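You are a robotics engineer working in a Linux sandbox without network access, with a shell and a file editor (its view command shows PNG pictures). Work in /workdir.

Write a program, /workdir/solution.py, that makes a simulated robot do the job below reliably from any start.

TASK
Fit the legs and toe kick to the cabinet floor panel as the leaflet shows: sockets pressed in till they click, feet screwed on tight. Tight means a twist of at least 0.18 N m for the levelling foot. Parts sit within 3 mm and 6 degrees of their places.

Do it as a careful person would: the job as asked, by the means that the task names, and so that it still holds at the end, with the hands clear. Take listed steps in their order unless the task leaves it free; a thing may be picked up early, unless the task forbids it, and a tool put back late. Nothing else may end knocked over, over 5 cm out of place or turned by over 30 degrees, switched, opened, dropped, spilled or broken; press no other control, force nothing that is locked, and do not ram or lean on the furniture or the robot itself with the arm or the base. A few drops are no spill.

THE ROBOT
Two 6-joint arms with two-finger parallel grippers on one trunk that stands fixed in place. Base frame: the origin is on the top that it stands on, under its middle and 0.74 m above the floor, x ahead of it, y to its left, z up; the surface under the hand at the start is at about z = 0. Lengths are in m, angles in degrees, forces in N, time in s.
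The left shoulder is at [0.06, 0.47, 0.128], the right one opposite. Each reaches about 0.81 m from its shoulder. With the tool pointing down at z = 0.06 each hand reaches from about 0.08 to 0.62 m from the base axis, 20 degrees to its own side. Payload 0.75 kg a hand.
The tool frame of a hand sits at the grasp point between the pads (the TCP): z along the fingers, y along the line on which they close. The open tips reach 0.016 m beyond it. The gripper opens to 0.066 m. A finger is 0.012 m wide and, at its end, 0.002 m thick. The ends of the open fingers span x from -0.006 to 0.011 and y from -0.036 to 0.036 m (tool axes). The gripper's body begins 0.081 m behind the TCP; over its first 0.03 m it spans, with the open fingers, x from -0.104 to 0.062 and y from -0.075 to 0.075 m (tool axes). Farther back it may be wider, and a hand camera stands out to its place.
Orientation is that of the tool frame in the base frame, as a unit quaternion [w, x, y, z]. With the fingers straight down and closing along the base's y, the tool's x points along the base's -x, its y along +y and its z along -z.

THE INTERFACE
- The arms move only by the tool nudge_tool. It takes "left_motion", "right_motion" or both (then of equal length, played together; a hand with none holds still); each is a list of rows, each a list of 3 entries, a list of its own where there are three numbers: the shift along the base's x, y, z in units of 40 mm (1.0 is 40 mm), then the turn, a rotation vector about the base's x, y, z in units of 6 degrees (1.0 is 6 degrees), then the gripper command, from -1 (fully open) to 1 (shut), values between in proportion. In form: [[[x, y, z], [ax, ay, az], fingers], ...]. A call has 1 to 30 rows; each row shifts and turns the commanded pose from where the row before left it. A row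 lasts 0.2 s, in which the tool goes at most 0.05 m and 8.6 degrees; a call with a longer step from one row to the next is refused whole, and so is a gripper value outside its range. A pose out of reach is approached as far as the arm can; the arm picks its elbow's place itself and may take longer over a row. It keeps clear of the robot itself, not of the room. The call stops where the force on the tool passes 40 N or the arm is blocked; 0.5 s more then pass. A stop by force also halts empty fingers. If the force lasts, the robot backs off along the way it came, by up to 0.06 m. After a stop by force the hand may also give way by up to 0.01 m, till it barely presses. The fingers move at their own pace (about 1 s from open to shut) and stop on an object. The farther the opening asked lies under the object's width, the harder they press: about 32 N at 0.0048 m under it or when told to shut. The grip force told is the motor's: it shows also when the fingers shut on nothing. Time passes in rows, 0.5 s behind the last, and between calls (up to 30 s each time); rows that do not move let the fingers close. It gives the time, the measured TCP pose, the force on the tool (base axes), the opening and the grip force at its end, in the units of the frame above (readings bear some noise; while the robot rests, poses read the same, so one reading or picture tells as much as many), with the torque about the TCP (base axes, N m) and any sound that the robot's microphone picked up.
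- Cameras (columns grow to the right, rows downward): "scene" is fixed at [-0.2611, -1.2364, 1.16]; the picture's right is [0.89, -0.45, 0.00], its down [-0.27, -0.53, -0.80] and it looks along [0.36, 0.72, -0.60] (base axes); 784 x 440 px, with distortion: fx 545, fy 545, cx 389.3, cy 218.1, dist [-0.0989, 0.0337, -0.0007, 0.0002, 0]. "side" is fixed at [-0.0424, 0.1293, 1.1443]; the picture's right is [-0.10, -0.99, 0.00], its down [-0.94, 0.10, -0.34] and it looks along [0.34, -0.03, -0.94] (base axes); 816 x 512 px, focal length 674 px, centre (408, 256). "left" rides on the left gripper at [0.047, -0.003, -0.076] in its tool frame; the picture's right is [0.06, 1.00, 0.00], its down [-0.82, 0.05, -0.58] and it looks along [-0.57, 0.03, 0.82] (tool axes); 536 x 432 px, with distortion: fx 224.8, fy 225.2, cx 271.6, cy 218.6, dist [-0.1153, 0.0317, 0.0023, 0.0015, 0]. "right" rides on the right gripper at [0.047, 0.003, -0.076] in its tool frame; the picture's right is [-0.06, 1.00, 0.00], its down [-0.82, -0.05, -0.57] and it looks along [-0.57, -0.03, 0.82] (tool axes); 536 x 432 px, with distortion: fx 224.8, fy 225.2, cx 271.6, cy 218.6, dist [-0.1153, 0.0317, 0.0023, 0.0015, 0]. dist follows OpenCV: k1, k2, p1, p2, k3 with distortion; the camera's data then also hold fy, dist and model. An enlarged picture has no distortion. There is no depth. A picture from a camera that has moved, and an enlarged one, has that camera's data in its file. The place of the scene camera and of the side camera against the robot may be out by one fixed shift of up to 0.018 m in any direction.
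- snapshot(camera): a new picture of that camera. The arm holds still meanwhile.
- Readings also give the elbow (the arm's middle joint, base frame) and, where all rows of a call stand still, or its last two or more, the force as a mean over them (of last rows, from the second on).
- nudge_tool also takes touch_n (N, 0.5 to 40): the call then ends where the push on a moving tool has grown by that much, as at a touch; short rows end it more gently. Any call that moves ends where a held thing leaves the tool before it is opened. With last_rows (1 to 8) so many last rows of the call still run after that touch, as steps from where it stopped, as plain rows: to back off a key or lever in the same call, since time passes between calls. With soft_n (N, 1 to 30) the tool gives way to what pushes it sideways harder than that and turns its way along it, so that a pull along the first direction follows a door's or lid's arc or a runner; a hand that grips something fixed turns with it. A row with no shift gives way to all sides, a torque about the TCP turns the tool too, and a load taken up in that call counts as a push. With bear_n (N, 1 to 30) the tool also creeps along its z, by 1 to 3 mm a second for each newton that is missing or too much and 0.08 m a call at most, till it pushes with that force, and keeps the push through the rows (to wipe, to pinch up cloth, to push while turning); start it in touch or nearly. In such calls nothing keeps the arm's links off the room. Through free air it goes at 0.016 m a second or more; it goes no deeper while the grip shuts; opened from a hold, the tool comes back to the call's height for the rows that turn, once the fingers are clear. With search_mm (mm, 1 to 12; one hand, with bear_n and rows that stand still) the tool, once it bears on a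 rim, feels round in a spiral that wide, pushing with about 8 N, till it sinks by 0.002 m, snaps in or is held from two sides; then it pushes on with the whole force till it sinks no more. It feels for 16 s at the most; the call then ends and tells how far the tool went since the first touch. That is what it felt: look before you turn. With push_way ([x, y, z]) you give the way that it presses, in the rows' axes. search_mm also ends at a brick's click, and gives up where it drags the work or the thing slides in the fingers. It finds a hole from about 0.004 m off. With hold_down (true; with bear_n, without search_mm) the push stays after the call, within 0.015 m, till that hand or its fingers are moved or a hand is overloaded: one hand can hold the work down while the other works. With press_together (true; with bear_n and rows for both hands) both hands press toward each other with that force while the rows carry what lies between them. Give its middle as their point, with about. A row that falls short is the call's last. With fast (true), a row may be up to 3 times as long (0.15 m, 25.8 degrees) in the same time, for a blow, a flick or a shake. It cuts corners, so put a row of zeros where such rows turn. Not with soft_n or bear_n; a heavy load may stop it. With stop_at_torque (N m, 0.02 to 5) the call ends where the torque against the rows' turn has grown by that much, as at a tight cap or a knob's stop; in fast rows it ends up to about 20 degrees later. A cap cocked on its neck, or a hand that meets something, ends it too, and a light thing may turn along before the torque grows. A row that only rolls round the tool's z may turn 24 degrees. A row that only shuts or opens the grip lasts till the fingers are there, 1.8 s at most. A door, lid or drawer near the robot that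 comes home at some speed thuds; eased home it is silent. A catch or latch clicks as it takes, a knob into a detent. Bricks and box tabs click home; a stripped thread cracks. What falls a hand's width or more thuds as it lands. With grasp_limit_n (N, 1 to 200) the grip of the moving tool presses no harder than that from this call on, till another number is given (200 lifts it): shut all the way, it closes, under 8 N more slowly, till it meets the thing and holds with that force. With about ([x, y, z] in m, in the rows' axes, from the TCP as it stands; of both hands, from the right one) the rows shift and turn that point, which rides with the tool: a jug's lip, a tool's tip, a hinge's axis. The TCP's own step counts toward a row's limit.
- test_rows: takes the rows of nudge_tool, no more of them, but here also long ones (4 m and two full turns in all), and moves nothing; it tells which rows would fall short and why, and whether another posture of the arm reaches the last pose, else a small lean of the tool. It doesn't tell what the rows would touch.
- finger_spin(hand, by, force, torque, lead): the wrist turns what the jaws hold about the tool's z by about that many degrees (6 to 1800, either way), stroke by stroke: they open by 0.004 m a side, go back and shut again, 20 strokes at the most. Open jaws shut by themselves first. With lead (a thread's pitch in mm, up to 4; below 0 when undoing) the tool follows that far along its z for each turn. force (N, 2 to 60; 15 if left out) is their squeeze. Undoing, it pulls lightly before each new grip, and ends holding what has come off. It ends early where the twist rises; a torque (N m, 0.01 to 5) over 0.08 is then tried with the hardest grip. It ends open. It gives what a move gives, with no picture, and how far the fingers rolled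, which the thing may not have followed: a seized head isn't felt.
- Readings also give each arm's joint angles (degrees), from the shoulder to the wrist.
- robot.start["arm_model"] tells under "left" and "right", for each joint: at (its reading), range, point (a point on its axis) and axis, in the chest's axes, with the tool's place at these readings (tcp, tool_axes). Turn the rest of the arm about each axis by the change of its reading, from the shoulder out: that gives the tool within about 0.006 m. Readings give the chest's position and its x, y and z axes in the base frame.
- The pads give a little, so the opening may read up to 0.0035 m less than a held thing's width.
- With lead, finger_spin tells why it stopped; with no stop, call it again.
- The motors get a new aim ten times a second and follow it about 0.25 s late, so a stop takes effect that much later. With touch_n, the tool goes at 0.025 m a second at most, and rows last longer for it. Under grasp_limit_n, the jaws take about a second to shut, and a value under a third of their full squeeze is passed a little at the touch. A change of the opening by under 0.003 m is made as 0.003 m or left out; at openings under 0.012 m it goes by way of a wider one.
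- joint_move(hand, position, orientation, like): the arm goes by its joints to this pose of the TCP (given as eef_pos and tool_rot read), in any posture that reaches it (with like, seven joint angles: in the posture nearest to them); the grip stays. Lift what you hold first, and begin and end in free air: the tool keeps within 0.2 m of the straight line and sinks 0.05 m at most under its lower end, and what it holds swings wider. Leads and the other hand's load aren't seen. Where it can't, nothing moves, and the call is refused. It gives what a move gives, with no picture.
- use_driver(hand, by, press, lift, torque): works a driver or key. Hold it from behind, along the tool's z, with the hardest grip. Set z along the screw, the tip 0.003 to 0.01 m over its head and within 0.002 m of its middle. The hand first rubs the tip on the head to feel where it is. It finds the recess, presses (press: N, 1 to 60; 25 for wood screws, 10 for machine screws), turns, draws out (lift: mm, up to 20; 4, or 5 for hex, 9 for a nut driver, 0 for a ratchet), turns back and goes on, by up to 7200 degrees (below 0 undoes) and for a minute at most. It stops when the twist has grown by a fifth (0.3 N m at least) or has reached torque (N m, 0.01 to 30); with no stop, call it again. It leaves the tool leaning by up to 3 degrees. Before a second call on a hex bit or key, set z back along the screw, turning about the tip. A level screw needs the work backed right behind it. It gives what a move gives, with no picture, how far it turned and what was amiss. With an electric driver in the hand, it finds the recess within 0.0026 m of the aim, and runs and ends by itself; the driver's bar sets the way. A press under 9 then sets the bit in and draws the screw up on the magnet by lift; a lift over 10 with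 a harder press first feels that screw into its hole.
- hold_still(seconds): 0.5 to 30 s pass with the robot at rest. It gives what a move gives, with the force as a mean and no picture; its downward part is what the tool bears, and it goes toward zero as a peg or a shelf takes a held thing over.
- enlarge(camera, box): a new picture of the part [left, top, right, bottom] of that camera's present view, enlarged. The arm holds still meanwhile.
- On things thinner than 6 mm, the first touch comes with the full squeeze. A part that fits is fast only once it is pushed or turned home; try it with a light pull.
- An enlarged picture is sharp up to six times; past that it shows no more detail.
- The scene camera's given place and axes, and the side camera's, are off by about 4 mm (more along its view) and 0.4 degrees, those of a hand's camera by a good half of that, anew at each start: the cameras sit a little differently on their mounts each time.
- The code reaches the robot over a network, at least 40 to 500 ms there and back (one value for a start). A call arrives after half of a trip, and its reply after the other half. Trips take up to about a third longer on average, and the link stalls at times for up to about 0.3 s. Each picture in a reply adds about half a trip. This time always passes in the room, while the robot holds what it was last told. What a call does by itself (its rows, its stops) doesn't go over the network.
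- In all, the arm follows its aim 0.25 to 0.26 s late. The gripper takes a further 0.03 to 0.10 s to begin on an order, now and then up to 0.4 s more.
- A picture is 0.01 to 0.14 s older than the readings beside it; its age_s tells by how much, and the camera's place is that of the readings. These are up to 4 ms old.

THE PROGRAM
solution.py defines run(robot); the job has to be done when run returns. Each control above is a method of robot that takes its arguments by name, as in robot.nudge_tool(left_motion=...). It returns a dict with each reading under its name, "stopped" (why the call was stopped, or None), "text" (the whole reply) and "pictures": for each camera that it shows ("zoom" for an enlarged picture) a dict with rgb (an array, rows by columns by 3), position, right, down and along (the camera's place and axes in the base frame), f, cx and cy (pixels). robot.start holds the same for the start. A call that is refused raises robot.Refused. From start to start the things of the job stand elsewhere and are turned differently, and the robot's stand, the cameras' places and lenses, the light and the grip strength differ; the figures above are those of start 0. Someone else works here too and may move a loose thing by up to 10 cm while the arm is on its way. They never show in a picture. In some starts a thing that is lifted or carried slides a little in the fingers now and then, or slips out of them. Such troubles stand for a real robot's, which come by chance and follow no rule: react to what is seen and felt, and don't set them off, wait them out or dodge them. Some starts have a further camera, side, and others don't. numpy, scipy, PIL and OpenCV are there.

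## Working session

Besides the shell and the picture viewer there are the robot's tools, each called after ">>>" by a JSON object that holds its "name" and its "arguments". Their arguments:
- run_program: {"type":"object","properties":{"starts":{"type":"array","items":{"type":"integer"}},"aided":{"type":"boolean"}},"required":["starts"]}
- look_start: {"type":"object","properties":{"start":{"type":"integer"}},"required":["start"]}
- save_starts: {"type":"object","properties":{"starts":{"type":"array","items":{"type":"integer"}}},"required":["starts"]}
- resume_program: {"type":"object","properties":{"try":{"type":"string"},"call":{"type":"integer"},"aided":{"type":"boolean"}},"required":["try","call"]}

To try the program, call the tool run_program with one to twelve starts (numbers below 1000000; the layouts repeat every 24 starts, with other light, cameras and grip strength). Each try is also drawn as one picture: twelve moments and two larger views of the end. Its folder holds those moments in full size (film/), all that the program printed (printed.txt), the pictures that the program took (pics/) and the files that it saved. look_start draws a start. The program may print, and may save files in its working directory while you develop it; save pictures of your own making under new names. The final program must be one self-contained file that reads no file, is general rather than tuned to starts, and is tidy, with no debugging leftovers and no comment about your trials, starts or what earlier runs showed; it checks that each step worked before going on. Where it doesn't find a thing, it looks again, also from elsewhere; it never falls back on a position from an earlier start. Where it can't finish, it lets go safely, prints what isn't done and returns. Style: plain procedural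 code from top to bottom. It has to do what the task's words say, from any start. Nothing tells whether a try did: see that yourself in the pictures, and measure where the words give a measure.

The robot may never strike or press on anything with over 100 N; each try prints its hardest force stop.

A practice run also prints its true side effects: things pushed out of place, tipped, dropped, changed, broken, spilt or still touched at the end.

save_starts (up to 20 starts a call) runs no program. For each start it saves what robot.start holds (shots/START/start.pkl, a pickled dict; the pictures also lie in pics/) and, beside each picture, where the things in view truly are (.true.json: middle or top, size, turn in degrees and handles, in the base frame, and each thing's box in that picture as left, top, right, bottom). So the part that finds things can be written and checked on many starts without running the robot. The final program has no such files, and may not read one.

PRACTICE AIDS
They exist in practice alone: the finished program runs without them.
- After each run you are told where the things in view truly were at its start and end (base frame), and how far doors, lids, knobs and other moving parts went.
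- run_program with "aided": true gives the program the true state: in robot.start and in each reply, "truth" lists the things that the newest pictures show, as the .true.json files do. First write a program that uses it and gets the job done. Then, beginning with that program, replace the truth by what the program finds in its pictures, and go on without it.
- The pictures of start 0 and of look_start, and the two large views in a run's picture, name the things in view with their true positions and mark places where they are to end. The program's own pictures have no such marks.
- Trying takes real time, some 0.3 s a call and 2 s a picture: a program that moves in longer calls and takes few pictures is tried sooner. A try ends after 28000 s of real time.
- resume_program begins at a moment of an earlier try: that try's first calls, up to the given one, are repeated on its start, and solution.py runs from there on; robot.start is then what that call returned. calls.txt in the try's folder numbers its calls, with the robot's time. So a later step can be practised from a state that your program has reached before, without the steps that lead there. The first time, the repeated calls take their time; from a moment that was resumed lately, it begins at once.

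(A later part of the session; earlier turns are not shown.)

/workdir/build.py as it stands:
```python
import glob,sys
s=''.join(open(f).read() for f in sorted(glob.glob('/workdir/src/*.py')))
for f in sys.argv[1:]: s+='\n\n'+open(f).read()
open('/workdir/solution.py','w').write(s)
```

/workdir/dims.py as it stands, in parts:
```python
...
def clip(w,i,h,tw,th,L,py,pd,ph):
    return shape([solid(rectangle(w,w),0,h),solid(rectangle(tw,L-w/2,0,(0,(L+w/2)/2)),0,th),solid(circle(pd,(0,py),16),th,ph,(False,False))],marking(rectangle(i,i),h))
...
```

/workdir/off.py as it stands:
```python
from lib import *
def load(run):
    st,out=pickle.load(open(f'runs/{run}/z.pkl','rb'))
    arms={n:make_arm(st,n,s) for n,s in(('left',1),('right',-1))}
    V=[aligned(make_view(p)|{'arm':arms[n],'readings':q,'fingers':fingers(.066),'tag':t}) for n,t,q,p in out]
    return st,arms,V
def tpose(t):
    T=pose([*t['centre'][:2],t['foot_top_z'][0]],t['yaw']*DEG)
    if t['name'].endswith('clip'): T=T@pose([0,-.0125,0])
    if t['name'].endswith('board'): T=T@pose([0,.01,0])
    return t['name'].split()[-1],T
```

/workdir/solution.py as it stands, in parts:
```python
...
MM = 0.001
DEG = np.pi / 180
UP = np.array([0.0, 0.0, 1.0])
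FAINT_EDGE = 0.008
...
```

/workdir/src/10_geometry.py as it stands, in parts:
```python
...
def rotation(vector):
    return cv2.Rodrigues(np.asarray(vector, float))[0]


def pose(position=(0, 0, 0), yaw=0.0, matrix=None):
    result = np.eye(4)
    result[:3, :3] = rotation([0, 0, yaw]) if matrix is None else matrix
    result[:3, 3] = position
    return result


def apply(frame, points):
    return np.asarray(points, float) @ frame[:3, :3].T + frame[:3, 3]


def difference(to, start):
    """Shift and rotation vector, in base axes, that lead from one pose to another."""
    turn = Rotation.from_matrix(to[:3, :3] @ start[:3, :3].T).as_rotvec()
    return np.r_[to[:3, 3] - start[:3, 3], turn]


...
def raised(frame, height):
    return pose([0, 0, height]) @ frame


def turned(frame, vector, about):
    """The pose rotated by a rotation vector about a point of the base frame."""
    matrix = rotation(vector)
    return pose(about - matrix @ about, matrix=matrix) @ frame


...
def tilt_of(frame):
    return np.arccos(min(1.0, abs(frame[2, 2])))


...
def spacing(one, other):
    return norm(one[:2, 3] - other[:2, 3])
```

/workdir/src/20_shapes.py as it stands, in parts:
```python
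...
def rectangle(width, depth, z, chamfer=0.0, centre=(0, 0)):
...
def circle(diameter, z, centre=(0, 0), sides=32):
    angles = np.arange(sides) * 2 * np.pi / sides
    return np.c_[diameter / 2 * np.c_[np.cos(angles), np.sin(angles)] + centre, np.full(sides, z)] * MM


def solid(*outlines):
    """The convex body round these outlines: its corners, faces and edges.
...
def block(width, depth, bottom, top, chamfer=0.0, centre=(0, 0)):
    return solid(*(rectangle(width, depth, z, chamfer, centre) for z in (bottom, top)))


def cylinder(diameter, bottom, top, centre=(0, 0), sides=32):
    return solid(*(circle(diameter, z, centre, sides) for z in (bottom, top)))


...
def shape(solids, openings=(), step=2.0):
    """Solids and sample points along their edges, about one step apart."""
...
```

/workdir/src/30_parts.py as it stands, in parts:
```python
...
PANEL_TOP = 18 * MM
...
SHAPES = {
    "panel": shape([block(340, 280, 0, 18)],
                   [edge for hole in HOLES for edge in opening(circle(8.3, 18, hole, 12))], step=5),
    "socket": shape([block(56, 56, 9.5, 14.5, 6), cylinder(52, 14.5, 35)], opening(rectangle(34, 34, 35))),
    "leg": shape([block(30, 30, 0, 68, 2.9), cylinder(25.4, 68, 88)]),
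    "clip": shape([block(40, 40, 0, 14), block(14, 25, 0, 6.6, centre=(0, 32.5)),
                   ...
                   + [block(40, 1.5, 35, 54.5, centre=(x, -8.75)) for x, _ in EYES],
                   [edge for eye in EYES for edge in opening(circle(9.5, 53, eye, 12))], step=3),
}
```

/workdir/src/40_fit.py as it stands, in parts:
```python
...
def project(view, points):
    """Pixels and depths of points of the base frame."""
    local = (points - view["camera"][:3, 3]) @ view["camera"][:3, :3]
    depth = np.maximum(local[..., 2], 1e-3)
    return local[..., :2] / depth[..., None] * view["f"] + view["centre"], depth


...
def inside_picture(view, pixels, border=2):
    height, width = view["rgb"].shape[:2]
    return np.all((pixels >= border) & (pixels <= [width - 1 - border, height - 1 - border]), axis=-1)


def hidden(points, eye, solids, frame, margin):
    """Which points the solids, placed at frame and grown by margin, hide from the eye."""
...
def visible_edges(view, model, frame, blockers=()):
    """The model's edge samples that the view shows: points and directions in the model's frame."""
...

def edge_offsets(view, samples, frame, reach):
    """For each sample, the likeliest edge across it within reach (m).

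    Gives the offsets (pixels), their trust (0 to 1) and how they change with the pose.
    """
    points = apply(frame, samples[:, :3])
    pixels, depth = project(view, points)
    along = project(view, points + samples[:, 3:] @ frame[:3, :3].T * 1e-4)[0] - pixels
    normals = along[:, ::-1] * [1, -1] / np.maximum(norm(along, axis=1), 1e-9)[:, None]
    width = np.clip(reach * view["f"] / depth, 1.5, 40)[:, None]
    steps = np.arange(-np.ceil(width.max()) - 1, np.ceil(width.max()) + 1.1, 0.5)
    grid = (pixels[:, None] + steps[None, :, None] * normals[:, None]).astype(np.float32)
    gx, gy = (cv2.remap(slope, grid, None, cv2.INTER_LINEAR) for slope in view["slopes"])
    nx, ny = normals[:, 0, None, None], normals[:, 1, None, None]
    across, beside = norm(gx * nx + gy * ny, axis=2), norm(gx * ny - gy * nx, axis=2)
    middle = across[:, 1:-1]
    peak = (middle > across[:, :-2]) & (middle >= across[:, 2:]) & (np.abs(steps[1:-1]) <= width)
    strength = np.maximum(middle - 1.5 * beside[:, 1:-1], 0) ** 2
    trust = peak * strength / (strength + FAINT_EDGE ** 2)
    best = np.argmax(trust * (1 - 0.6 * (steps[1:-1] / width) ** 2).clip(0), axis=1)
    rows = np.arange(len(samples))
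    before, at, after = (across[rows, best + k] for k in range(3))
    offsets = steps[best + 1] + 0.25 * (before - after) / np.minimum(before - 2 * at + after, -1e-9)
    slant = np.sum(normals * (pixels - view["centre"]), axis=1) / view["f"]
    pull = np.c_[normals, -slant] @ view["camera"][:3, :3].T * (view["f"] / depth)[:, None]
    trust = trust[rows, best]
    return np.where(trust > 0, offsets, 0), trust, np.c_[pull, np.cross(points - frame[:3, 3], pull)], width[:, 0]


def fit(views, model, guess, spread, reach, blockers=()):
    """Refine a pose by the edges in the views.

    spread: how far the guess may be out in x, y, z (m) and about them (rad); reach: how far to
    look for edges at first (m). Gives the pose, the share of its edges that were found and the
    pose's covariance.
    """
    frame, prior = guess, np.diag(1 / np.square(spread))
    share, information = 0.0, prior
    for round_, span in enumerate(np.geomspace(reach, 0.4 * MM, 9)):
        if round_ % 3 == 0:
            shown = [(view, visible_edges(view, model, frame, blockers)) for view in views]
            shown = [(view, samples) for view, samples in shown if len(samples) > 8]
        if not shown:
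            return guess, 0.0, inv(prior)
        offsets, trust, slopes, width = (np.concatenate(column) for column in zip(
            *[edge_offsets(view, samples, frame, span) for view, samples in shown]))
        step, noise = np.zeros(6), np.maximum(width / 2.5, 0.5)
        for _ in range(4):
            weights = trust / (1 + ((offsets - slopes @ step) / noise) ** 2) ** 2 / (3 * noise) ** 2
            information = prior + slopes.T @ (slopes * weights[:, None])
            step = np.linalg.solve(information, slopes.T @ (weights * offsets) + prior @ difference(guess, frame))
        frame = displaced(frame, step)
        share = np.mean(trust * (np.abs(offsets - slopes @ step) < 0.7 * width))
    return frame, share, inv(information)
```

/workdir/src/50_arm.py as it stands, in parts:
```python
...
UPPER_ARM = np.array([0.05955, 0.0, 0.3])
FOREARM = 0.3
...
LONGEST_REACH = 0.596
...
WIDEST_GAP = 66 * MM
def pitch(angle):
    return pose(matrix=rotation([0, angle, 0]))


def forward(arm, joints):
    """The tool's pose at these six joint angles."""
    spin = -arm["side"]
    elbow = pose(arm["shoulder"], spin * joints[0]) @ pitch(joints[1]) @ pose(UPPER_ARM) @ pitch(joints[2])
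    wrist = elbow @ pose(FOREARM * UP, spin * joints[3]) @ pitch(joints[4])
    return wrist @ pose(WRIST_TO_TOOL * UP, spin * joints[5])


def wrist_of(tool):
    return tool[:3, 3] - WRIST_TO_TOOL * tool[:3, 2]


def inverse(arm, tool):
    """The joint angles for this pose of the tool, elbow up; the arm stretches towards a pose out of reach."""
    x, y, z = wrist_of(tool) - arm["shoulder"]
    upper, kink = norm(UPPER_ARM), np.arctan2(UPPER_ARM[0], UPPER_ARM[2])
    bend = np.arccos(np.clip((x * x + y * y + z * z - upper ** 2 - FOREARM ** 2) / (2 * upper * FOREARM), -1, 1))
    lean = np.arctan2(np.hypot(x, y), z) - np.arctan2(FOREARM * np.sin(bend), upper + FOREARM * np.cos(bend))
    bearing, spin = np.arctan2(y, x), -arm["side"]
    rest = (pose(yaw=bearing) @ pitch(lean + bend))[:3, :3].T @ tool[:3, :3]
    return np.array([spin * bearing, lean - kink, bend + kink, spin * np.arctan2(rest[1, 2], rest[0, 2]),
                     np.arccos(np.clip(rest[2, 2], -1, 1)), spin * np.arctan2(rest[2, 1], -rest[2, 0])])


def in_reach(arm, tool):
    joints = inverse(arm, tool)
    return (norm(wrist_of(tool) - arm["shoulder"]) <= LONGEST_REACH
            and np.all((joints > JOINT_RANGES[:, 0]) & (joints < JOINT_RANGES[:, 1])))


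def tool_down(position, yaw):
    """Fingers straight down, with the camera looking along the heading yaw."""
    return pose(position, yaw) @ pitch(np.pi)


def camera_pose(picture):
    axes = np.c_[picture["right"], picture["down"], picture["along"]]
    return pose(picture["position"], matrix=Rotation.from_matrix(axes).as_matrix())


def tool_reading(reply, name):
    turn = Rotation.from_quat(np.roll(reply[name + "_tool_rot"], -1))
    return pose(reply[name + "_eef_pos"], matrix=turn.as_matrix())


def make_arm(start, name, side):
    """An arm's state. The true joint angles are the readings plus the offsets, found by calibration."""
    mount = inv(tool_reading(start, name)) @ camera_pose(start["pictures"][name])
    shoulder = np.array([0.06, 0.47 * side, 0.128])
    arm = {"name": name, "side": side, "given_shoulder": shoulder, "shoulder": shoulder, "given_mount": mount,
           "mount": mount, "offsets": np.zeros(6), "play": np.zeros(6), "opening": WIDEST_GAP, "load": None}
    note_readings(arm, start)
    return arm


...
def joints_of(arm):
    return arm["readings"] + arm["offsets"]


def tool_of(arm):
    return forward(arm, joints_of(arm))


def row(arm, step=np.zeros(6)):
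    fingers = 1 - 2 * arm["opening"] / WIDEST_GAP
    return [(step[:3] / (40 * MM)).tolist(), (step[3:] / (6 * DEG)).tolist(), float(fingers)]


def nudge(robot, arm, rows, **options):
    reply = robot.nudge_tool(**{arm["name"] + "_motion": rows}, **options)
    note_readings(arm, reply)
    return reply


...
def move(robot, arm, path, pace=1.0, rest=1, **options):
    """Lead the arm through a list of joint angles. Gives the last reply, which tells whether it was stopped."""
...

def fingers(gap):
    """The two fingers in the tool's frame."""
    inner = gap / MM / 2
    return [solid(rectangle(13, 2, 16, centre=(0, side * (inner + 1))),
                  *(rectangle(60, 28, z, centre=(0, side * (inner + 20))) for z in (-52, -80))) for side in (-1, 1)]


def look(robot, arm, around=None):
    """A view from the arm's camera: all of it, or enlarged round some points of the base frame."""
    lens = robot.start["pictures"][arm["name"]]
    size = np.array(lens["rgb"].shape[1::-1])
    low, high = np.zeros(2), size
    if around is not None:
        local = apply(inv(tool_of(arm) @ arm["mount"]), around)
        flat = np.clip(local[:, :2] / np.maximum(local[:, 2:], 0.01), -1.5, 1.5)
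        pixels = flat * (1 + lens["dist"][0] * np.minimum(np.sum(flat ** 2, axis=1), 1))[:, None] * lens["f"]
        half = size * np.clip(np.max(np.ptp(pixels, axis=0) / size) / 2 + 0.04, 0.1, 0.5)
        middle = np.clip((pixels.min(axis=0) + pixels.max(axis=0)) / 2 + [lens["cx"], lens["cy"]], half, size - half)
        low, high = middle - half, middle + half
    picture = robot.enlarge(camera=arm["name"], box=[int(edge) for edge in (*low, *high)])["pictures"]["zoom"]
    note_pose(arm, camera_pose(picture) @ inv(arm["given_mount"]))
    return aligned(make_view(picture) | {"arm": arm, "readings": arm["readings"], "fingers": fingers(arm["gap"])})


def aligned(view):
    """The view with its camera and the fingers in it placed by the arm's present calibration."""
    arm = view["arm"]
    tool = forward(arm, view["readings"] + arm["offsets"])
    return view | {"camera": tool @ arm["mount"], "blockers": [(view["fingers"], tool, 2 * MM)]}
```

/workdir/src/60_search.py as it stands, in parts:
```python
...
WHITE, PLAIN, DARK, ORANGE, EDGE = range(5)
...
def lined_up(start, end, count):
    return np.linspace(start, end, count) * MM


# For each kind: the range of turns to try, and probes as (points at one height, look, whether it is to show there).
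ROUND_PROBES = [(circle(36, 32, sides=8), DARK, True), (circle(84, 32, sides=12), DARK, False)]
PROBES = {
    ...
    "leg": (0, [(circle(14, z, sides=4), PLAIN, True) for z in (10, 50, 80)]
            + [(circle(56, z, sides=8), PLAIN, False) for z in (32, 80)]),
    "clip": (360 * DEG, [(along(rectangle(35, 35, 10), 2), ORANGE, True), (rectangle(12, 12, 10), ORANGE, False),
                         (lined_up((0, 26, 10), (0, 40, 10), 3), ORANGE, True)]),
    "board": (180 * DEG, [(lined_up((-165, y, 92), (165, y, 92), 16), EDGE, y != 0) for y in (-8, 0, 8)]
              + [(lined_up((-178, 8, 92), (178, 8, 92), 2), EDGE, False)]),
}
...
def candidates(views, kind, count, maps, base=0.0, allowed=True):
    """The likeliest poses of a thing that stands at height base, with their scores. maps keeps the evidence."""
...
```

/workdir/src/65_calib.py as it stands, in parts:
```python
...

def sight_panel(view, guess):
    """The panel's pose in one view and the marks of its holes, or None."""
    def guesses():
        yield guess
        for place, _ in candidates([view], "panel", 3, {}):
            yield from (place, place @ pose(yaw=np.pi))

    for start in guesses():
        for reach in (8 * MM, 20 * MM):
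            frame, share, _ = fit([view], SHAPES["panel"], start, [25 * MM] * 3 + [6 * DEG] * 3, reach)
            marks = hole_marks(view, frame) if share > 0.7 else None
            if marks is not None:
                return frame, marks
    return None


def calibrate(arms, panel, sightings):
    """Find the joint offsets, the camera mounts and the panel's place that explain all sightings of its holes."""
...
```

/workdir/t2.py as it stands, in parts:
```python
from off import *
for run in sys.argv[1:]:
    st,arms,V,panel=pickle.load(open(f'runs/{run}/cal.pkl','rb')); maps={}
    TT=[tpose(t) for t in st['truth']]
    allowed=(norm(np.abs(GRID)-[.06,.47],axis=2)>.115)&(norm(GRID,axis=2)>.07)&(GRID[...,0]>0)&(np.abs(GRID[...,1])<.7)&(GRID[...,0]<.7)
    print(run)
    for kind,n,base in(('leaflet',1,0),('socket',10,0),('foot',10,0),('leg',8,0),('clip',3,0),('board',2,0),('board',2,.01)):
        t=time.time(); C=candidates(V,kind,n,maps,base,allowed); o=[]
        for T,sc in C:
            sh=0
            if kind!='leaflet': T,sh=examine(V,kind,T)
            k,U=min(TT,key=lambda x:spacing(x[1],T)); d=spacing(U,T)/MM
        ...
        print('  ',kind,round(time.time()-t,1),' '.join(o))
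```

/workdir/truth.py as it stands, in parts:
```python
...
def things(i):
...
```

View /workdir/v/a.png

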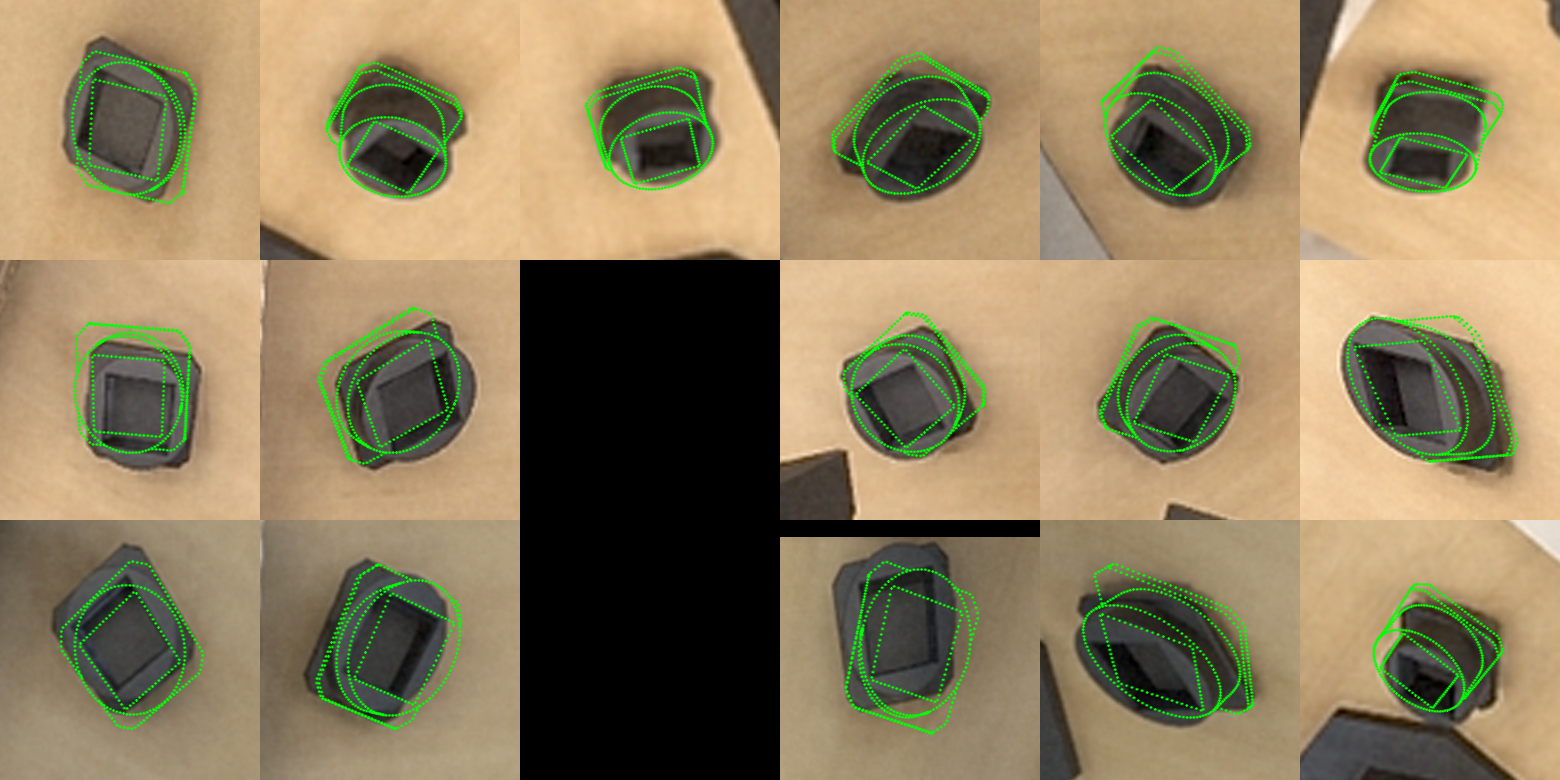

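```bash
cd /workdir && python3 - <<'E'
s=open('src/60_search.py').read()
s=s.replace("ROUND_PROBES = [(circle(36, 32, sides=8), DARK, True), (circle(84, 32, sides=12), DARK, False)]","ROUND_PROBES = [(circle(width, 32, sides=12), DARK, width < 52) for width in (30, 46, 62, 84)]")
s=s.replace('''            + [(circle(56, z, sides=8), PLAIN, False) for z in (32, 80)]),''','''            + [(circle(width, z, sides=8), PLAIN, False) for width, z in ((50, 32), (38, 80))]),''')
s=s.replace('''              + [(lined_up((-178, 8, 92), (178, 8, 92), 2), EDGE, False)]),''','''              + [(lined_up((-x, 0, 92), (x, 0, 92), 2), EDGE, x == 170) for x in (160, 170)]),''')
s=s.replace("[(lined_up((-165, y, 92), (165, y, 92), 16), EDGE, y != 0) for y in (-8, 0, 8)]","[(lined_up((-165, y, 92), (165, y, 92), 16), EDGE, y != 0) for y in (-8, 0, 0, 8)]")
open('src/60_search.py','w').write(s)
s=open('src/40_fit.py').read()
s=s.replace('''def edge_offsets(''','''def on_outline(view, model, frame, samples):
    """Those samples behind which nothing more of the model lies, unless they are too few."""
    eye = view["camera"][:3, 3]
    beyond = eye + 3 * (apply(frame, samples[:, :3]) - eye)
    outer = ~hidden(beyond, eye, model["solids"], frame, -0.3 * MM)
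    return samples[outer] if outer.sum() > 20 else samples


def edge_offsets(''')
s=s.replace('''            shown = [(view, samples) for view, samples in shown if len(samples) > 8]
''','''            shown = [(view, on_outline(view, model, frame, samples) if span > 3.5 * MM else samples)
                     for view, samples in shown if len(samples) > 8]
''')
s=s.replace("trust = peak * strength / (strength + FAINT_EDGE ** 2)","trust = peak * strength / (strength + (FAINT_EDGE * max(1, reach / (1.5 * MM))) ** 2)")
open('src/40_fit.py','w').write(s)
E
python3 t2.py 010_start{9,2,4,12,14,21} | grep -v leaflet
```

```text
010_start9
   socket 0.9 97/42:fo9 95/46:fo10 95/48:fo8 90/44:fo9 87/94:so11/-0 86/76:so11/1 86/76:so10/2 83/62:so10/2 70/20:le28 64/20:(0.09,-0.36)
   foot 0.2 97/80:fo8 95/78:fo10 95/86:fo9 90/87:fo9 87/87:so11 86/56:so10 86/67:so10 83/43:so11 70/13:le25 64/23:(0.09,-0.36)
   leg 1.0 84/59:le8/4 81/55:le10/5 80/71:le9/-2 80/58:le8/-5 78/26:so16 77/18:(0.52,0.32) 77/24:fo1 77/20:so24
   clip 0.2 96/58:cl11/1 93/59:cl11/1 81/12:cl39/-124
   board 0.8 74/59:bo8/0 70/27:(0.34,0.63)
   board 0.7 66/27:(0.34,0.63) 65/2:(0.29,0.64)
010_start2
   socket 1.0 96/43:fo5 96/47:fo3 95/44:fo6 91/35:fo4 87/77:so3/-0 86/77:so3/-1 84/75:so3/-0 84/79:so2/-1 69/19:le9 65/17:le6
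   foot 0.2 96/89:fo5 96/91:fo4 95/81:fo5 91/73:fo5 87/66:so3 86/58:so2 84/60:so3 84/63:so2 69/22:le9 65/24:le5
   leg 0.9 88/69:le5/-0 86/69:le4/-1 84/70:le5/3 81/60:le2/3 79/19:so13 78/17:fo10 75/12:(0.46,0.67) 74/21:fo6
   clip 0.1 97/72:cl5/-0 94/65:cl6/-0 80/13:(0.51,0.16)
   board 0.8 83/73:bo5/-0 72/51:(0.32,0.43)
   board 0.8 68/27:(0.32,0.64) 67/43:bo6/-0
010_start4
   socket 0.9 95/42:fo2 95/37:fo2 94/35:fo3 89/39:fo2 85/74:so1/0 84/79:so1/0 83/73:so2/-1 80/59:so4/0 64/17:le5 64/16:(0.04,-0.34)
   foot 0.2 95/72:fo1 95/66:fo2 94/61:fo1 89/69:fo3 85/63:so1 84/63:so1 83/59:so3 80/49:so4 64/19:le5 64/19:(0.04,-0.35)
   leg 0.9 89/36:le1/-24 83/43:le4/-20 83/68:le3/2 79/28:fo13 77/46:le3/-5 76/18:fo8 74/20:fo9 74/10:(0.47,0.65)
   clip 0.1 95/63:cl1/1 95/77:cl1/-0 80/13:cl39/-124
   board 0.8 69/79:bo6/0 66/7:(0.20,0.53)
   board 0.7 80/84:bo2/0 71/61:(0.43,0.38)
010_start12
   socket 0.9 96/40:fo4 96/39:fo6 92/34:fo7 88/86:so4/0 88/39:fo4 86/89:so4/1 85/86:so3/0 85/85:so4/0 77/25:(0.45,-0.68) 71/14:le15
   foot 0.2 96/81:fo4 96/84:fo6 92/64:fo7 88/69:so4 88/81:fo3 86/73:so3 85/79:so5 85/65:so4 77/25:(0.45,-0.67) 71/14:le11
   leg 0.9 86/55:le5/-1 85/62:le3/-2 84/56:le4/-3 83/59:le3/2 77/17:fo9 76/23:so20 75/14:so12 73/21:so18
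   clip 0.1 98/78:cl4/0 95/81:cl3/0 80/14:cl37/-124
   board 0.8 72/55:bo4/-0 69/27:(0.32,-0.64)
   board 0.8 79/77:bo4/-0 68/5:(0.25,0.61)
010_start14
   socket 0.9 98/41:fo3 95/47:fo2 93/43:fo2 91/38:fo3 86/85:so4/0 85/89:so5/-1 83/78:so4/-1 83/77:so3/-1 73/29:(0.46,-0.67) 67/21:(0.56,-0.67)
   foot 0.2 98/92:fo2 95/82:fo1 93/82:fo2 91/84:fo2 86/75:so4 85/76:so5 83/61:so3 83/56:so2 73/30:(0.45,-0.67) 67/17:(0.56,-0.67)
   leg 0.9 86/67:le2/-0 84/70:le1/1 83/71:le1/-3 83/69:le3/1 79/26:fo9 77/18:so19 76/25:so17 73/19:fo6
   clip 0.1 95/67:cl4/0 84/38:cl4/4 78/14:cl33/112
   board 0.8 71/52:bo6/-0 67/28:(0.33,-0.64)
   board 0.9 75/77:bo5/-0 71/58:(0.34,0.48)
010_start21
   socket 0.9 96/41:fo1 96/45:fo5 93/42:fo5 93/41:fo6 84/71:so9/1 84/67:so9/1 84/74:so10/0 81/26:so15/1 64/16:(0.11,0.35) 64/8:(0.16,0.40)
   foot 0.2 96/97:fo3 96/89:fo5 93/79:fo6 93/83:fo5 84/59:so9 84/47:so8 84/54:so9 81/21:so22 64/21:(0.10,0.35) 64/8:(0.16,0.40)
   leg 0.9 89/63:le5/-1 88/66:le3/1 83/71:le8/2 82/58:le7/-4 81/26:so25 80/27:fo12 75/9:(0.49,0.66) 74/15:fo4
   clip 0.1 94/74:cl12/0 91/63:cl10/0 78/10:(0.18,0.28)
   board 0.8 69/86:bo17/1 66/6:(0.22,0.61)
   board 0.8 75/80:bo11/1 72/56:(0.44,0.38)
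```

```bash
cd /workdir && python3 - <<'E'
s=open('src/50_arm.py').read()
s=s.replace('''    lens = robot.start["pictures"][arm["name"]]
''','''    lens = arm["lens"]
''')
s=s.replace('''    mount = inv(tool_reading(start, name)) @ camera_pose(start["pictures"][name])''','''    lens = start["pictures"][name]
    mount = inv(tool_reading(start, name)) @ camera_pose(lens)''').replace('''"opening": WIDEST_GAP, "load": None}''','''"opening": WIDEST_GAP, "load": None,
           "lens": lens}''')
a=s.index('def fingers(gap)'); b=s.index('def look(robot')
fing=s[a:b]; s=s[:a]+s[b:]
s=s.replace('''def look(robot''','''def settle(robot, arm, goal, point, tolerance):
    """Bring the tool to the goal so that a point that rides with it is within the tolerance, seen from above.

    The last millimetres are made by swinging the hand about the wrist, whose joints have the least play.
    """
    for _ in range(8):
        tool, spot = tool_of(arm), apply(goal, point)
        miss, turn = spot - apply(tool, point), difference(goal, tool)[3:]
        level = abs(miss[2]) < 2 * MM
        if level and norm(miss[:2]) < tolerance and norm(turn[:2]) < 1.2 * DEG and abs(turn[2]) < 0.4 * DEG:
            return True
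        planned, actual = wrist_of(goal) - spot, wrist_of(tool) - spot
        swing = np.cross(planned, actual) / norm(planned) / norm(actual)
        joints = inverse(arm, goal)
        if level and norm(swing) < 0.9 * DEG:
            joints = np.r_[joints_of(arm)[:3], wrist_angles(arm, joints_of(arm), rotation(swing) @ goal[:3, :3])]
        if move(robot, arm, [joints])["stopped"]:
            break
    return False


def set_fingers(robot, arm, opening):
    arm["opening"] = opening
    return nudge(robot, arm, [row(arm)])


def look(robot''')
a=s.index('def inverse('); b=s.index('def in_reach')
s=s[:a]+'''def wrist_angles(arm, joints, orientation):
    """The last three joint angles that, after the first three of these, give the tool this orientation."""
    spin = -arm["side"]
    rest = rotation([0, -joints[1] - joints[2], 0]) @ rotation([0, 0, -spin * joints[0]]) @ orientation
    return [spin * np.arctan2(rest[1, 2], rest[0, 2]), np.arccos(np.clip(rest[2, 2], -1, 1)),
            spin * np.arctan2(rest[2, 1], -rest[2, 0])]


def inverse(arm, tool):
    """The joint angles for this pose of the tool, elbow up; the arm stretches towards a pose out of reach."""
    x, y, z = wrist_of(tool) - arm["shoulder"]
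    upper, kink = norm(UPPER_ARM), np.arctan2(UPPER_ARM[0], UPPER_ARM[2])
    bend = np.arccos(np.clip((x * x + y * y + z * z - upper ** 2 - FOREARM ** 2) / (2 * upper * FOREARM), -1, 1))
    lean = np.arctan2(np.hypot(x, y), z) - np.arctan2(FOREARM * np.sin(bend), upper + FOREARM * np.cos(bend))
    joints = [-arm["side"] * np.arctan2(y, x), lean - kink, bend + kink]
    return np.r_[joints, wrist_angles(arm, joints, tool[:3, :3])]


'''+s[b:]
open('src/50_arm.py','w').write(s)

s=open('src/20_shapes.py').read()
open('src/20_shapes.py','w').write(s)
s=open('src/30_parts.py').read()
s=s.replace('''step=3),
}''','''step=3),
    "leaflet": shape([solid(rectangle(160, 430, 0, centre=(80, 0)), rectangle(10, 430, 270, centre=(150, 0)))], step=20),
    "pole": shape([cylinder(120, 0, 45, sides=12), cylinder(76, 45, 600, sides=12)], step=20),
    "pedestal": shape([cylinder(210, 0, 25, sides=12), cylinder(140, 25, 90, sides=12),
                       cylinder(100, 90, 300, sides=12)], step=20),
}
PARTS = {"socket": 4, "leg": 4, "clip": 2, "board": 1, "foot": 4}
HAND_BODY = [block(54, 152, -104, -73), block(56, 50, -138, -86, centre=(-85, 0)),
             block(26, 26, -100, -72, centre=(52, 0)), block(68, 68, -200, -104)]


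'''+fing.rstrip()+'\n')
open('src/30_parts.py','w').write(s)
E
cat > src/62_find.py <<'E'


STANDING = [6 * MM, 6 * MM, 2 * MM, 0.3 * DEG, 0.3 * DEG, 12 * DEG]
OTHER_TURNS = {"socket": (0, 30, 60), "leg": (0, 30, 60), "board": (0, 180)}
USUAL_SHARE = {"socket": 0.7, "foot": 0.85, "leg": 0.62, "clip": 0.62, "board": 0.72}
RACK_HEIGHT = 10 * MM


def corners_of(kind, frame):
    return apply(frame, np.concatenate([body["corners"] for body in SHAPES[kind]["solids"]]))


def best_views(views, kind, frame):
    """The few views that show most of a thing, from near and from above."""
    def merit(view):
        eye = view["camera"][:3, 3]
        shown = inside_picture(view, project(view, corners)[0]) & ~hidden(corners, eye, *view["blockers"][0])
        return shown.mean() ** 3 * (eye[2] - frame[2, 3]) / norm(eye - frame[:3, 3]) ** 2

    corners = corners_of(kind, frame)
    merits = np.array([merit(view) for view in views])
    return [views[i] for i in np.argsort(-merits)[:3] if merits[i] > 0.4 * merits.max()]


def examine(views, kind, guess):
    """Fit a standing part near the guess. Gives its pose and how well it fits, 1 being as well as usual."""
    views = best_views(views, kind, guess)
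    fits = [fit(views, SHAPES[kind], guess @ pose(yaw=turn * DEG), STANDING, 7 * MM)
            for turn in OTHER_TURNS.get(kind, (0,))]
    frame, share, _ = max(fits, key=lambda result: result[1])
    return frame, share / USUAL_SHARE[kind]


def of_kind(world, kind):
    return [thing for thing in world["things"] if thing["kind"] == kind]


def distance_to(points, things):
    """For each point about how far it is from the nearest of these things; below zero inside one."""
    nearest = np.full(len(points), np.inf)
    for thing in things:
        local = apply(inv(thing["pose"]), points)
        for body in SHAPES[thing["kind"]]["solids"]:
            nearest = np.minimum(nearest, (local @ body["faces"][:, :3].T + body["faces"][:, 3]).max(axis=1))
    return nearest


def find_parts(world, views):
    """Add those missing parts that the views show to the world."""
    cells = np.c_[GRID.reshape(-1, 2), np.full(GRID[..., 0].size, 9 * MM)]
    to_panel = distance_to(cells, [world["panel"]]).reshape(GRID.shape[:2])
    vacant = distance_to(cells + 15 * MM * UP, world["things"]).reshape(GRID.shape[:2]) > 5 * MM
    maps, found = {}, []
    for kind, total in PARTS.items():
        if len(of_kind(world, kind)) == total:
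            continue
        grounds = [(0.0, to_panel > 0), (PANEL_TOP, to_panel < 0)] + [(RACK_HEIGHT, to_panel > 0)] * (kind == "board")
        for base, ground in grounds:
            for guess, score in candidates(views, kind, 2 * total + 1, maps, base, vacant & ground):
                if score > LEAST_SCORE[kind]:
                    found.append((*examine(views, kind, guess), kind))
    for frame, quality, kind in sorted(found, key=lambda result: -result[1]):
        others = [thing for thing in world["things"] if thing is not world["panel"]]
        apart = distance_to(corners_of(kind, frame), others).min() > -3 * MM
        apart &= all(spacing(frame, thing["pose"]) > 25 * MM for thing in others)
        if quality > 0.65 and apart and len(of_kind(world, kind)) < PARTS[kind]:
            world["things"].append({"kind": kind, "pose": frame, "site": None})


LEAST_SCORE = {"socket": 0.76, "foot": 0.76, "leg": 0.74, "clip": 0.78, "board": 0.68}
E
cat > src/70_plan.py <<'E'


# ---------------------------------------------------------------- planning

CARRYING_HEIGHT = 0.165
FINGERTIP = 13 * MM

# For each part: the height at which the fingertips hold it, its width there, the opening to come with, the
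# headings from which the hand can take it, how many turns of it look alike, and how far it goes straight in (mm).
HANDLING = {
    "socket": {"height": 20, "width": 52, "opening": 66, "headings": range(0, 360, 45), "alike": 4, "way_in": 22},
    "leg": {"height": 52, "width": 30, "opening": 54, "headings": range(0, 360, 90), "alike": 4, "way_in": 35},
    "clip": {"height": 6, "width": 40, "opening": 60, "headings": (90, 270), "alike": 1, "way_in": 80},
    "board": {"height": 70, "width": 16, "opening": 46, "headings": (0, 180), "alike": 1, "way_in": 32},
    "foot": {"height": 27, "width": 52, "opening": 66, "headings": range(0, 360, 45), "alike": 8, "way_in": 28},
}


def grasps(kind):
    """Poses of the tool in a part's frame: from above, or leaning about the line on which the fingers close."""
    for heading in HANDLING[kind]["headings"]:
        for lean in np.array([0, 8, -8, 16, -16, 24, -24, 32, -32]) * DEG:
            height = HANDLING[kind]["height"] * MM + 5 * MM * abs(np.sin(lean))
            yield tool_down(height * UP, heading * DEG) @ pitch(lean) @ pose(-FINGERTIP * UP)


def hand_points(opening, load=None):
    """Points on the hand and on what it holds, in the tool's frame."""
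    points = [shape(fingers(opening) + HAND_BODY, step=12)["samples"][:, :3]]
    if load is not None:
        points.append(apply(load["hold"], SHAPES[load["kind"]]["samples"][::5, :3]))
    return np.concatenate(points)


def room(points, tools, things):
    """The least distance between these things and the points, carried through these poses of the tool."""
    swept = np.concatenate([apply(tool, points) for tool in tools])
    low, high = swept.min(axis=0) - 30 * MM, swept.max(axis=0) + 30 * MM
    boxes = [corners_of(thing["kind"], thing["pose"]) for thing in things]
    near = [thing for thing, box in zip(things, boxes) if np.all((box.max(axis=0) > low) & (box.min(axis=0) < high))]
    return distance_to(swept, near).min()


def drawn_in(arm, tool, reach=LONGEST_REACH - 0.1 * MM):
    """The pose, shifted towards the shoulder as far as is needed to have the wrist within this distance of it."""
    offset = wrist_of(tool) - arm["shoulder"]
    share = min(1.0, np.sqrt(max(reach ** 2 - offset[2] ** 2, 0.01)) / norm(offset[:2]))
    return pose([*(offset[:2] * (share - 1)), 0]) @ tool


def ascent(arm, tool, points):
    """Poses from this one up to where the lowest of the points clears everything on the table."""
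    rise = max(0.0, CARRYING_HEIGHT - apply(tool, points)[:, 2].min())
    return [drawn_in(arm, raised(tool, height)) for height in np.linspace(0, rise, int(rise / (25 * MM)) + 2)]


def route(world, arm, goal):
    """Joint angles that lead up, across and down to the goal, round the tall things if they are in the way."""
    points = hand_points(arm["opening"], arm["load"])
    up, down = ascent(arm, tool_of(arm), points), ascent(arm, goal, points)[::-1]
    others = [thing for thing in world["things"] if thing is not arm["load"]]
    best = None
    for reach, lift in ((LONGEST_REACH, 0), (0.53, 0), (0.47, 0), (0.56, 0.06), (0.5, 0.06), (0.52, 0.12), (0.41, 0)):
        stops = [up[-1], *(drawn_in(arm, raised(end, lift), reach) for end in (up[-1], down[0])), down[0]]
        across = [inverse(arm, stop) for stop in stops]
        swept = [forward(arm, joints) for a, b in zip(across, across[1:])
                 for joints in np.linspace(a, b, int(np.abs(b - a).max() / (5 * DEG)) + 2)[1:-1]]
        spare = min(room(points, swept + stops[1:3], others), 20 * MM)
        if best is None or spare > best[0] + 2 * MM:
            best = spare, across
        if spare == 20 * MM:
            break
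    return [inverse(arm, tool) for tool in up[1:-1]] + best[1] + [inverse(arm, tool) for tool in down[1:]]


def strain(arm, tool, way_in):
    """How awkward it is for the arm to come straight down to this pose; infinite if it can't."""
    if not (in_reach(arm, raised(tool, way_in)) and in_reach(arm, tool)):
        return np.inf
    stretch = max(0.0, norm(wrist_of(tool) - arm["shoulder"]) - 0.55) / 0.05
    return (tilt_of(tool) / (12 * DEG)) ** 2 + 0.3 * stretch + 0.3 * (inverse(arm, tool)[5] / (120 * DEG)) ** 2


def crowding(world, arm, thing, grasp, place):
    """A cost for how near the hand and the part come to other things on the way down to a place."""
    tool, others = place @ grasp, [other for other in world["things"] if other is not thing]
    way_in = HANDLING[thing["kind"]]["way_in"] * MM
    hand = hand_points(HANDLING[thing["kind"]]["opening"] * MM)
    loaded = hand_points(HANDLING[thing["kind"]]["width"] * MM, thing | {"hold": inv(grasp)})
    tall = [other for other in others if other is not world["panel"] and spacing(other["pose"], place) > 15 * MM]
    spare = min(room(hand, [tool, raised(tool, 15 * MM)] + ascent(arm, tool, hand), tall),
                room(loaded, [high for high in ascent(arm, tool, loaded) if high[2, 3] > tool[2, 3] + way_in], tall))
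    return np.inf if spare < 1 * MM else (max(0.0, 14 * MM - spare) / (6 * MM)) ** 2


def plan(world, things, places):
    """The cheapest way to take one of these parts to one of these places: (cost, arm, part, grasp, place)."""
    kind, options = things[0]["kind"], []
    for arm in world["arms"]:
        for grasp in grasps(kind):
            ends = [strain(arm, place @ grasp, HANDLING[kind]["way_in"] * MM) for place in places]
            for thing in things if min(ends) < np.inf else ():
                start = strain(arm, thing["pose"] @ grasp, 45 * MM)
                options += [(start + end, arm, thing, grasp, place) for end, place in zip(ends, places)]
    best = (np.inf,)
    for cost, arm, thing, grasp, place in sorted(options, key=lambda option: option[0]):
        if cost >= best[0]:
            break
        cost += crowding(world, arm, thing, grasp, thing["pose"])
        if cost < best[0]:
            cost += crowding(world, arm, thing, grasp, place)
        if cost < best[0]:
            best = cost, arm, thing, grasp, place
    return best
E
cat > src/75_survey.py <<'E'


# ---------------------------------------------------------------- getting to know the table

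def station(arm, bearing, radius, height, lean=0.0, roll=0.0):
    """A pose of the tool by its bearing from the shoulder (degrees, towards the middle) and its distance."""
    spot = pose(arm["shoulder"] * [1, 1, 0], -arm["side"] * bearing * DEG) @ pose([radius, 0, height])
    return spot @ pitch(np.pi - lean * DEG) @ pose(yaw=arm["side"] * roll * DEG)


def aimed(arm, tool, target):
    """The pose turned about the grasp point till the camera has the target in its free field beside the fingers."""
    for _ in range(3):
        ray = target - (tool @ arm["mount"])[:3, 3]
        tool = turned(tool, np.cross(tool[:3, :3] @ [-0.12, 0, 0.99], ray / norm(ray)), tool[:3, 3])
    return tool


def park(robot, world, arm):
    goal = station(arm, 0, 0.3, 0.28)
    if norm(difference(goal, tool_of(arm))[:3]) > 30 * MM:
        move(robot, arm, route(world, arm, goal))


def travel(robot, world, arm, goal, rest=1):
    """Park the other arm and take this one to the goal. Tells whether it got there unhindered."""
    for other in world["arms"]:
        if other is not arm:
            park(robot, world, other)
    return not move(robot, arm, route(world, arm, goal), rest=rest)["stopped"]


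def view_from(robot, world, arm, tool):
    travel(robot, world, arm, tool, rest=3)
    return look(robot, arm)


def survey(robot, world):
    """Calibrate both arms on the panel's holes and look over the whole table. Gives the views taken."""
    views, sightings, panel = [], [], world["panel"]

    def learn_from(view):
        sighting = sight_panel(aligned(view), panel["pose"], search=len(sightings) < 2 or view["arm"]["offsets"].any() == 0)
        if sighting:
            sightings.append((view, sighting[1]))
            panel["pose"] = calibrate(world["arms"], panel["pose"] if sightings[1:] else sighting[0], sightings)
        return bool(sighting)

    unused = []
    for arm in world["arms"]:
        for aside, short, height, roll in ((0, 0.08, 0.25, 0), (-8, 0.1, 0.24, -95), (8, 0.04, 0.2, -50),
                                           (0, 0.03, 0.15, 0), (0, 0.16, 0.19, 60), (12, 0.07, 0.2, 100)):
            x, y, _ = panel["pose"][:3, 3] - arm["shoulder"]
            tool = station(arm, aside - arm["side"] * np.arctan2(y, x) / DEG, min(np.hypot(x, y) - short, 0.49), height, 0, roll)
            tool = drawn_in(arm, aimed(arm, tool, panel["pose"][:3, 3]))
            if in_reach(arm, tool):
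                views.append(view_from(robot, world, arm, tool))
                if not learn_from(views[-1]):
                    unused.append(views[-1])
        for place in SURVEY_STATIONS:
            views.append(view_from(robot, world, arm, station(arm, *place)))
            unused.append(views[-1])
    for view in unused:
        learn_from(view)
    return [aligned(view) for view in views], sightings


SURVEY_STATIONS = [(75, 0.33, 0.3, 0, -90), (52, 0.33, 0.3, 0, -90), (29, 0.33, 0.3, 0, -90), (6, 0.33, 0.3, 0, -90),
                   (-17, 0.33, 0.3, 0, -90), (-40, 0.3, 0.3, 0, -90), (-18, 0.48, 0.28, 14, 0), (10, 0.48, 0.28, 14, 0),
                   (38, 0.48, 0.28, 14, 0)]


def make_world(start):
    arms = [make_arm(start, "left", 1), make_arm(start, "right", -1)]
    panel = {"kind": "panel", "pose": pose([0.33, 0.04, 0])}
    fixed = [{"kind": "pole", "pose": pose()}] + [{"kind": "pedestal", "pose": pose(arm["shoulder"] * [1, 1, 0])} for arm in arms]
    return {"arms": arms, "panel": panel, "things": fixed + [panel]}
E
python3 - <<'E'
s=open('/workdir/src/65_calib.py').read()
s=s.replace("def sight_panel(view, guess):","def sight_panel(view, guess, search=True):").replace('candidates([view], "panel", 3, {}):','candidates([view], "panel", 3, {}) if search else ():')
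open('/workdir/src/65_calib.py','w').write(s)
E
cat > dev/h.py <<'E'
import pickle,os,time,sys
np.set_printoptions(suppress=True,linewidth=200,precision=2)
U6=np.array([MM]*3+[DEG]*3)
class Spy:
    def __init__(s,robot,n=0): s.r=robot; s.start=robot.start; s.n=n; s.t=robot.start.get('time',0); s.Refused=robot.Refused; s.truth=robot.start.get('truth'); s.last=robot.start
    def __getattr__(s,k):
        f=getattr(s.r,k)
        def g(**kw):
            r=f(**kw); s.n+=1; s.t=r.get('time',s.t)
            if 'time' in r: s.last=r
            if r.get('truth'): s.truth=r['truth']
            o={a:b for a,b in kw.items() if not a.endswith('_motion') and a not in('box','camera','push_way')}
            extra=[l for l in r['text'].split('\n') if not l.startswith(('left_','right_','time','chest'))] if k!='enlarge' else []
            if o or r.get('stopped') or any('sound' in l.lower() for l in extra): log('  call',k,o,'|',' '.join(extra)[:700])
            return r
        return g
SPY=None
def log(*a):
    with open('log.txt','a') as f: print(f'[{SPY.n} {SPY.t:.0f}]',*a,file=f)
def slim(v): return {k:x for k,x in v.items() if k not in('slopes','looks','arm')}|{'name':v['arm']['name']}
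def checkpoint(world,tag=''):
    pickle.dump(world,open(f'ck{SPY.n}.pkl','wb')); log('checkpoint',tag)
def begin(robot):
    global SPY
    if 'arm_model' in robot.start and robot.start['time']==0: SPY=Spy(robot); return SPY,None
    run,n=open('/workdir/resume.txt').read().split()[:2]; SPY=Spy(robot,int(n))
    return SPY,pickle.load(open(f'/workdir/runs/{run}/ck{n}.pkl','rb'))
def overlay(v,items,sc=1,gamma=.7):
    im=(255*(v['rgb'][:,:,::-1]/255.)**gamma).astype(np.uint8); im=cv2.resize(im,None,fx=sc,fy=sc,interpolation=cv2.INTER_CUBIC)
    for it in items:
        m,T=it[:2]; col=it[2] if len(it)>2 else (0,255,0)
        for u in project(v,apply(T,visible_edges(v,m,T,it[3] if len(it)>3 else ())[:,:3]))[0]: cv2.circle(im,tuple(np.round(((u+.5)*sc-.5)*8).astype(int)),6,col,-1,cv2.LINE_AA,3)
    return im
def tpose(t):
    T=pose([*t['centre'][:2],t['foot_top_z'][0]],t['yaw']*DEG)
    if t['name'].endswith('clip'): T=T@pose([0,-.0125,0])
    if t['name'].endswith('board'): T=T@pose([0,.01,0])
    return t['name'].split()[-1],T
E
cat > dev/e1.py <<'E'
def run(robot):
    robot,_=begin(robot); world=make_world(robot.start); t=time.time()
    views,S=survey(robot,world)
    log('sightings',len(S),np.array([np.sqrt(((project(aligned(v),apply(world['panel']['pose'],m[:,:3]))[0]-m[:,3:])**2).mean()) for v,m in S]))
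    world['things'].append({'kind':'leaflet','pose':candidates(views,'leaflet',1,{},0,(GRID[...,0]>.48)&(GRID[...,0]<.65))[0][0]})
    find_parts(world,views)
    TT=[tpose(t) for t in robot.start['truth']]
    for th in world['things'][3:]:
        k,T=min(TT,key=lambda x:spacing(x[1],th['pose'])); log(th['kind'],k,th['pose'][:3,3],difference(th['pose'],T)/U6)
    pickle.dump((robot.start,world,[slim(v) for v in views]),open('z.pkl','wb'))
    checkpoint(world)
    C=[]
    for kind in PARTS:
        for th in of_kind(world,kind)[:2]:
            p=plan(world,[th],[th['pose']])
            if p[0]==np.inf: continue
            _,arm,_,g,_=p
            if tilt_of(g)>.01 or any(c[0]==kind for c in C): continue
            T0=th['pose']@g; top=corners_of(kind,th['pose'])[:,2].max()
            for yaw,back,h in ((0,-.03,.05),(0,.01,.04),(80,.01,.04),(-80,.0,.04)):
                T=turned(pose([0,0,top+.016+h-T0[2,3]])@T0@pose([back,0,0]),[0,0,yaw*DEG],th['pose'][:3,3])
                if not in_reach(arm,T) or room(hand_points(.066),[T],world['things'])<.012: continue
                travel(robot,world,arm,T,rest=3)
                C.append((kind,th['pose'],slim(look(robot,arm,corners_of(kind,th['pose'])))))
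    pickle.dump(C,open('close.pkl','wb'))
E
python3 build.py dev/h.py dev/e1.py; python3 -c "import solution"
```

```text
(no output)
```

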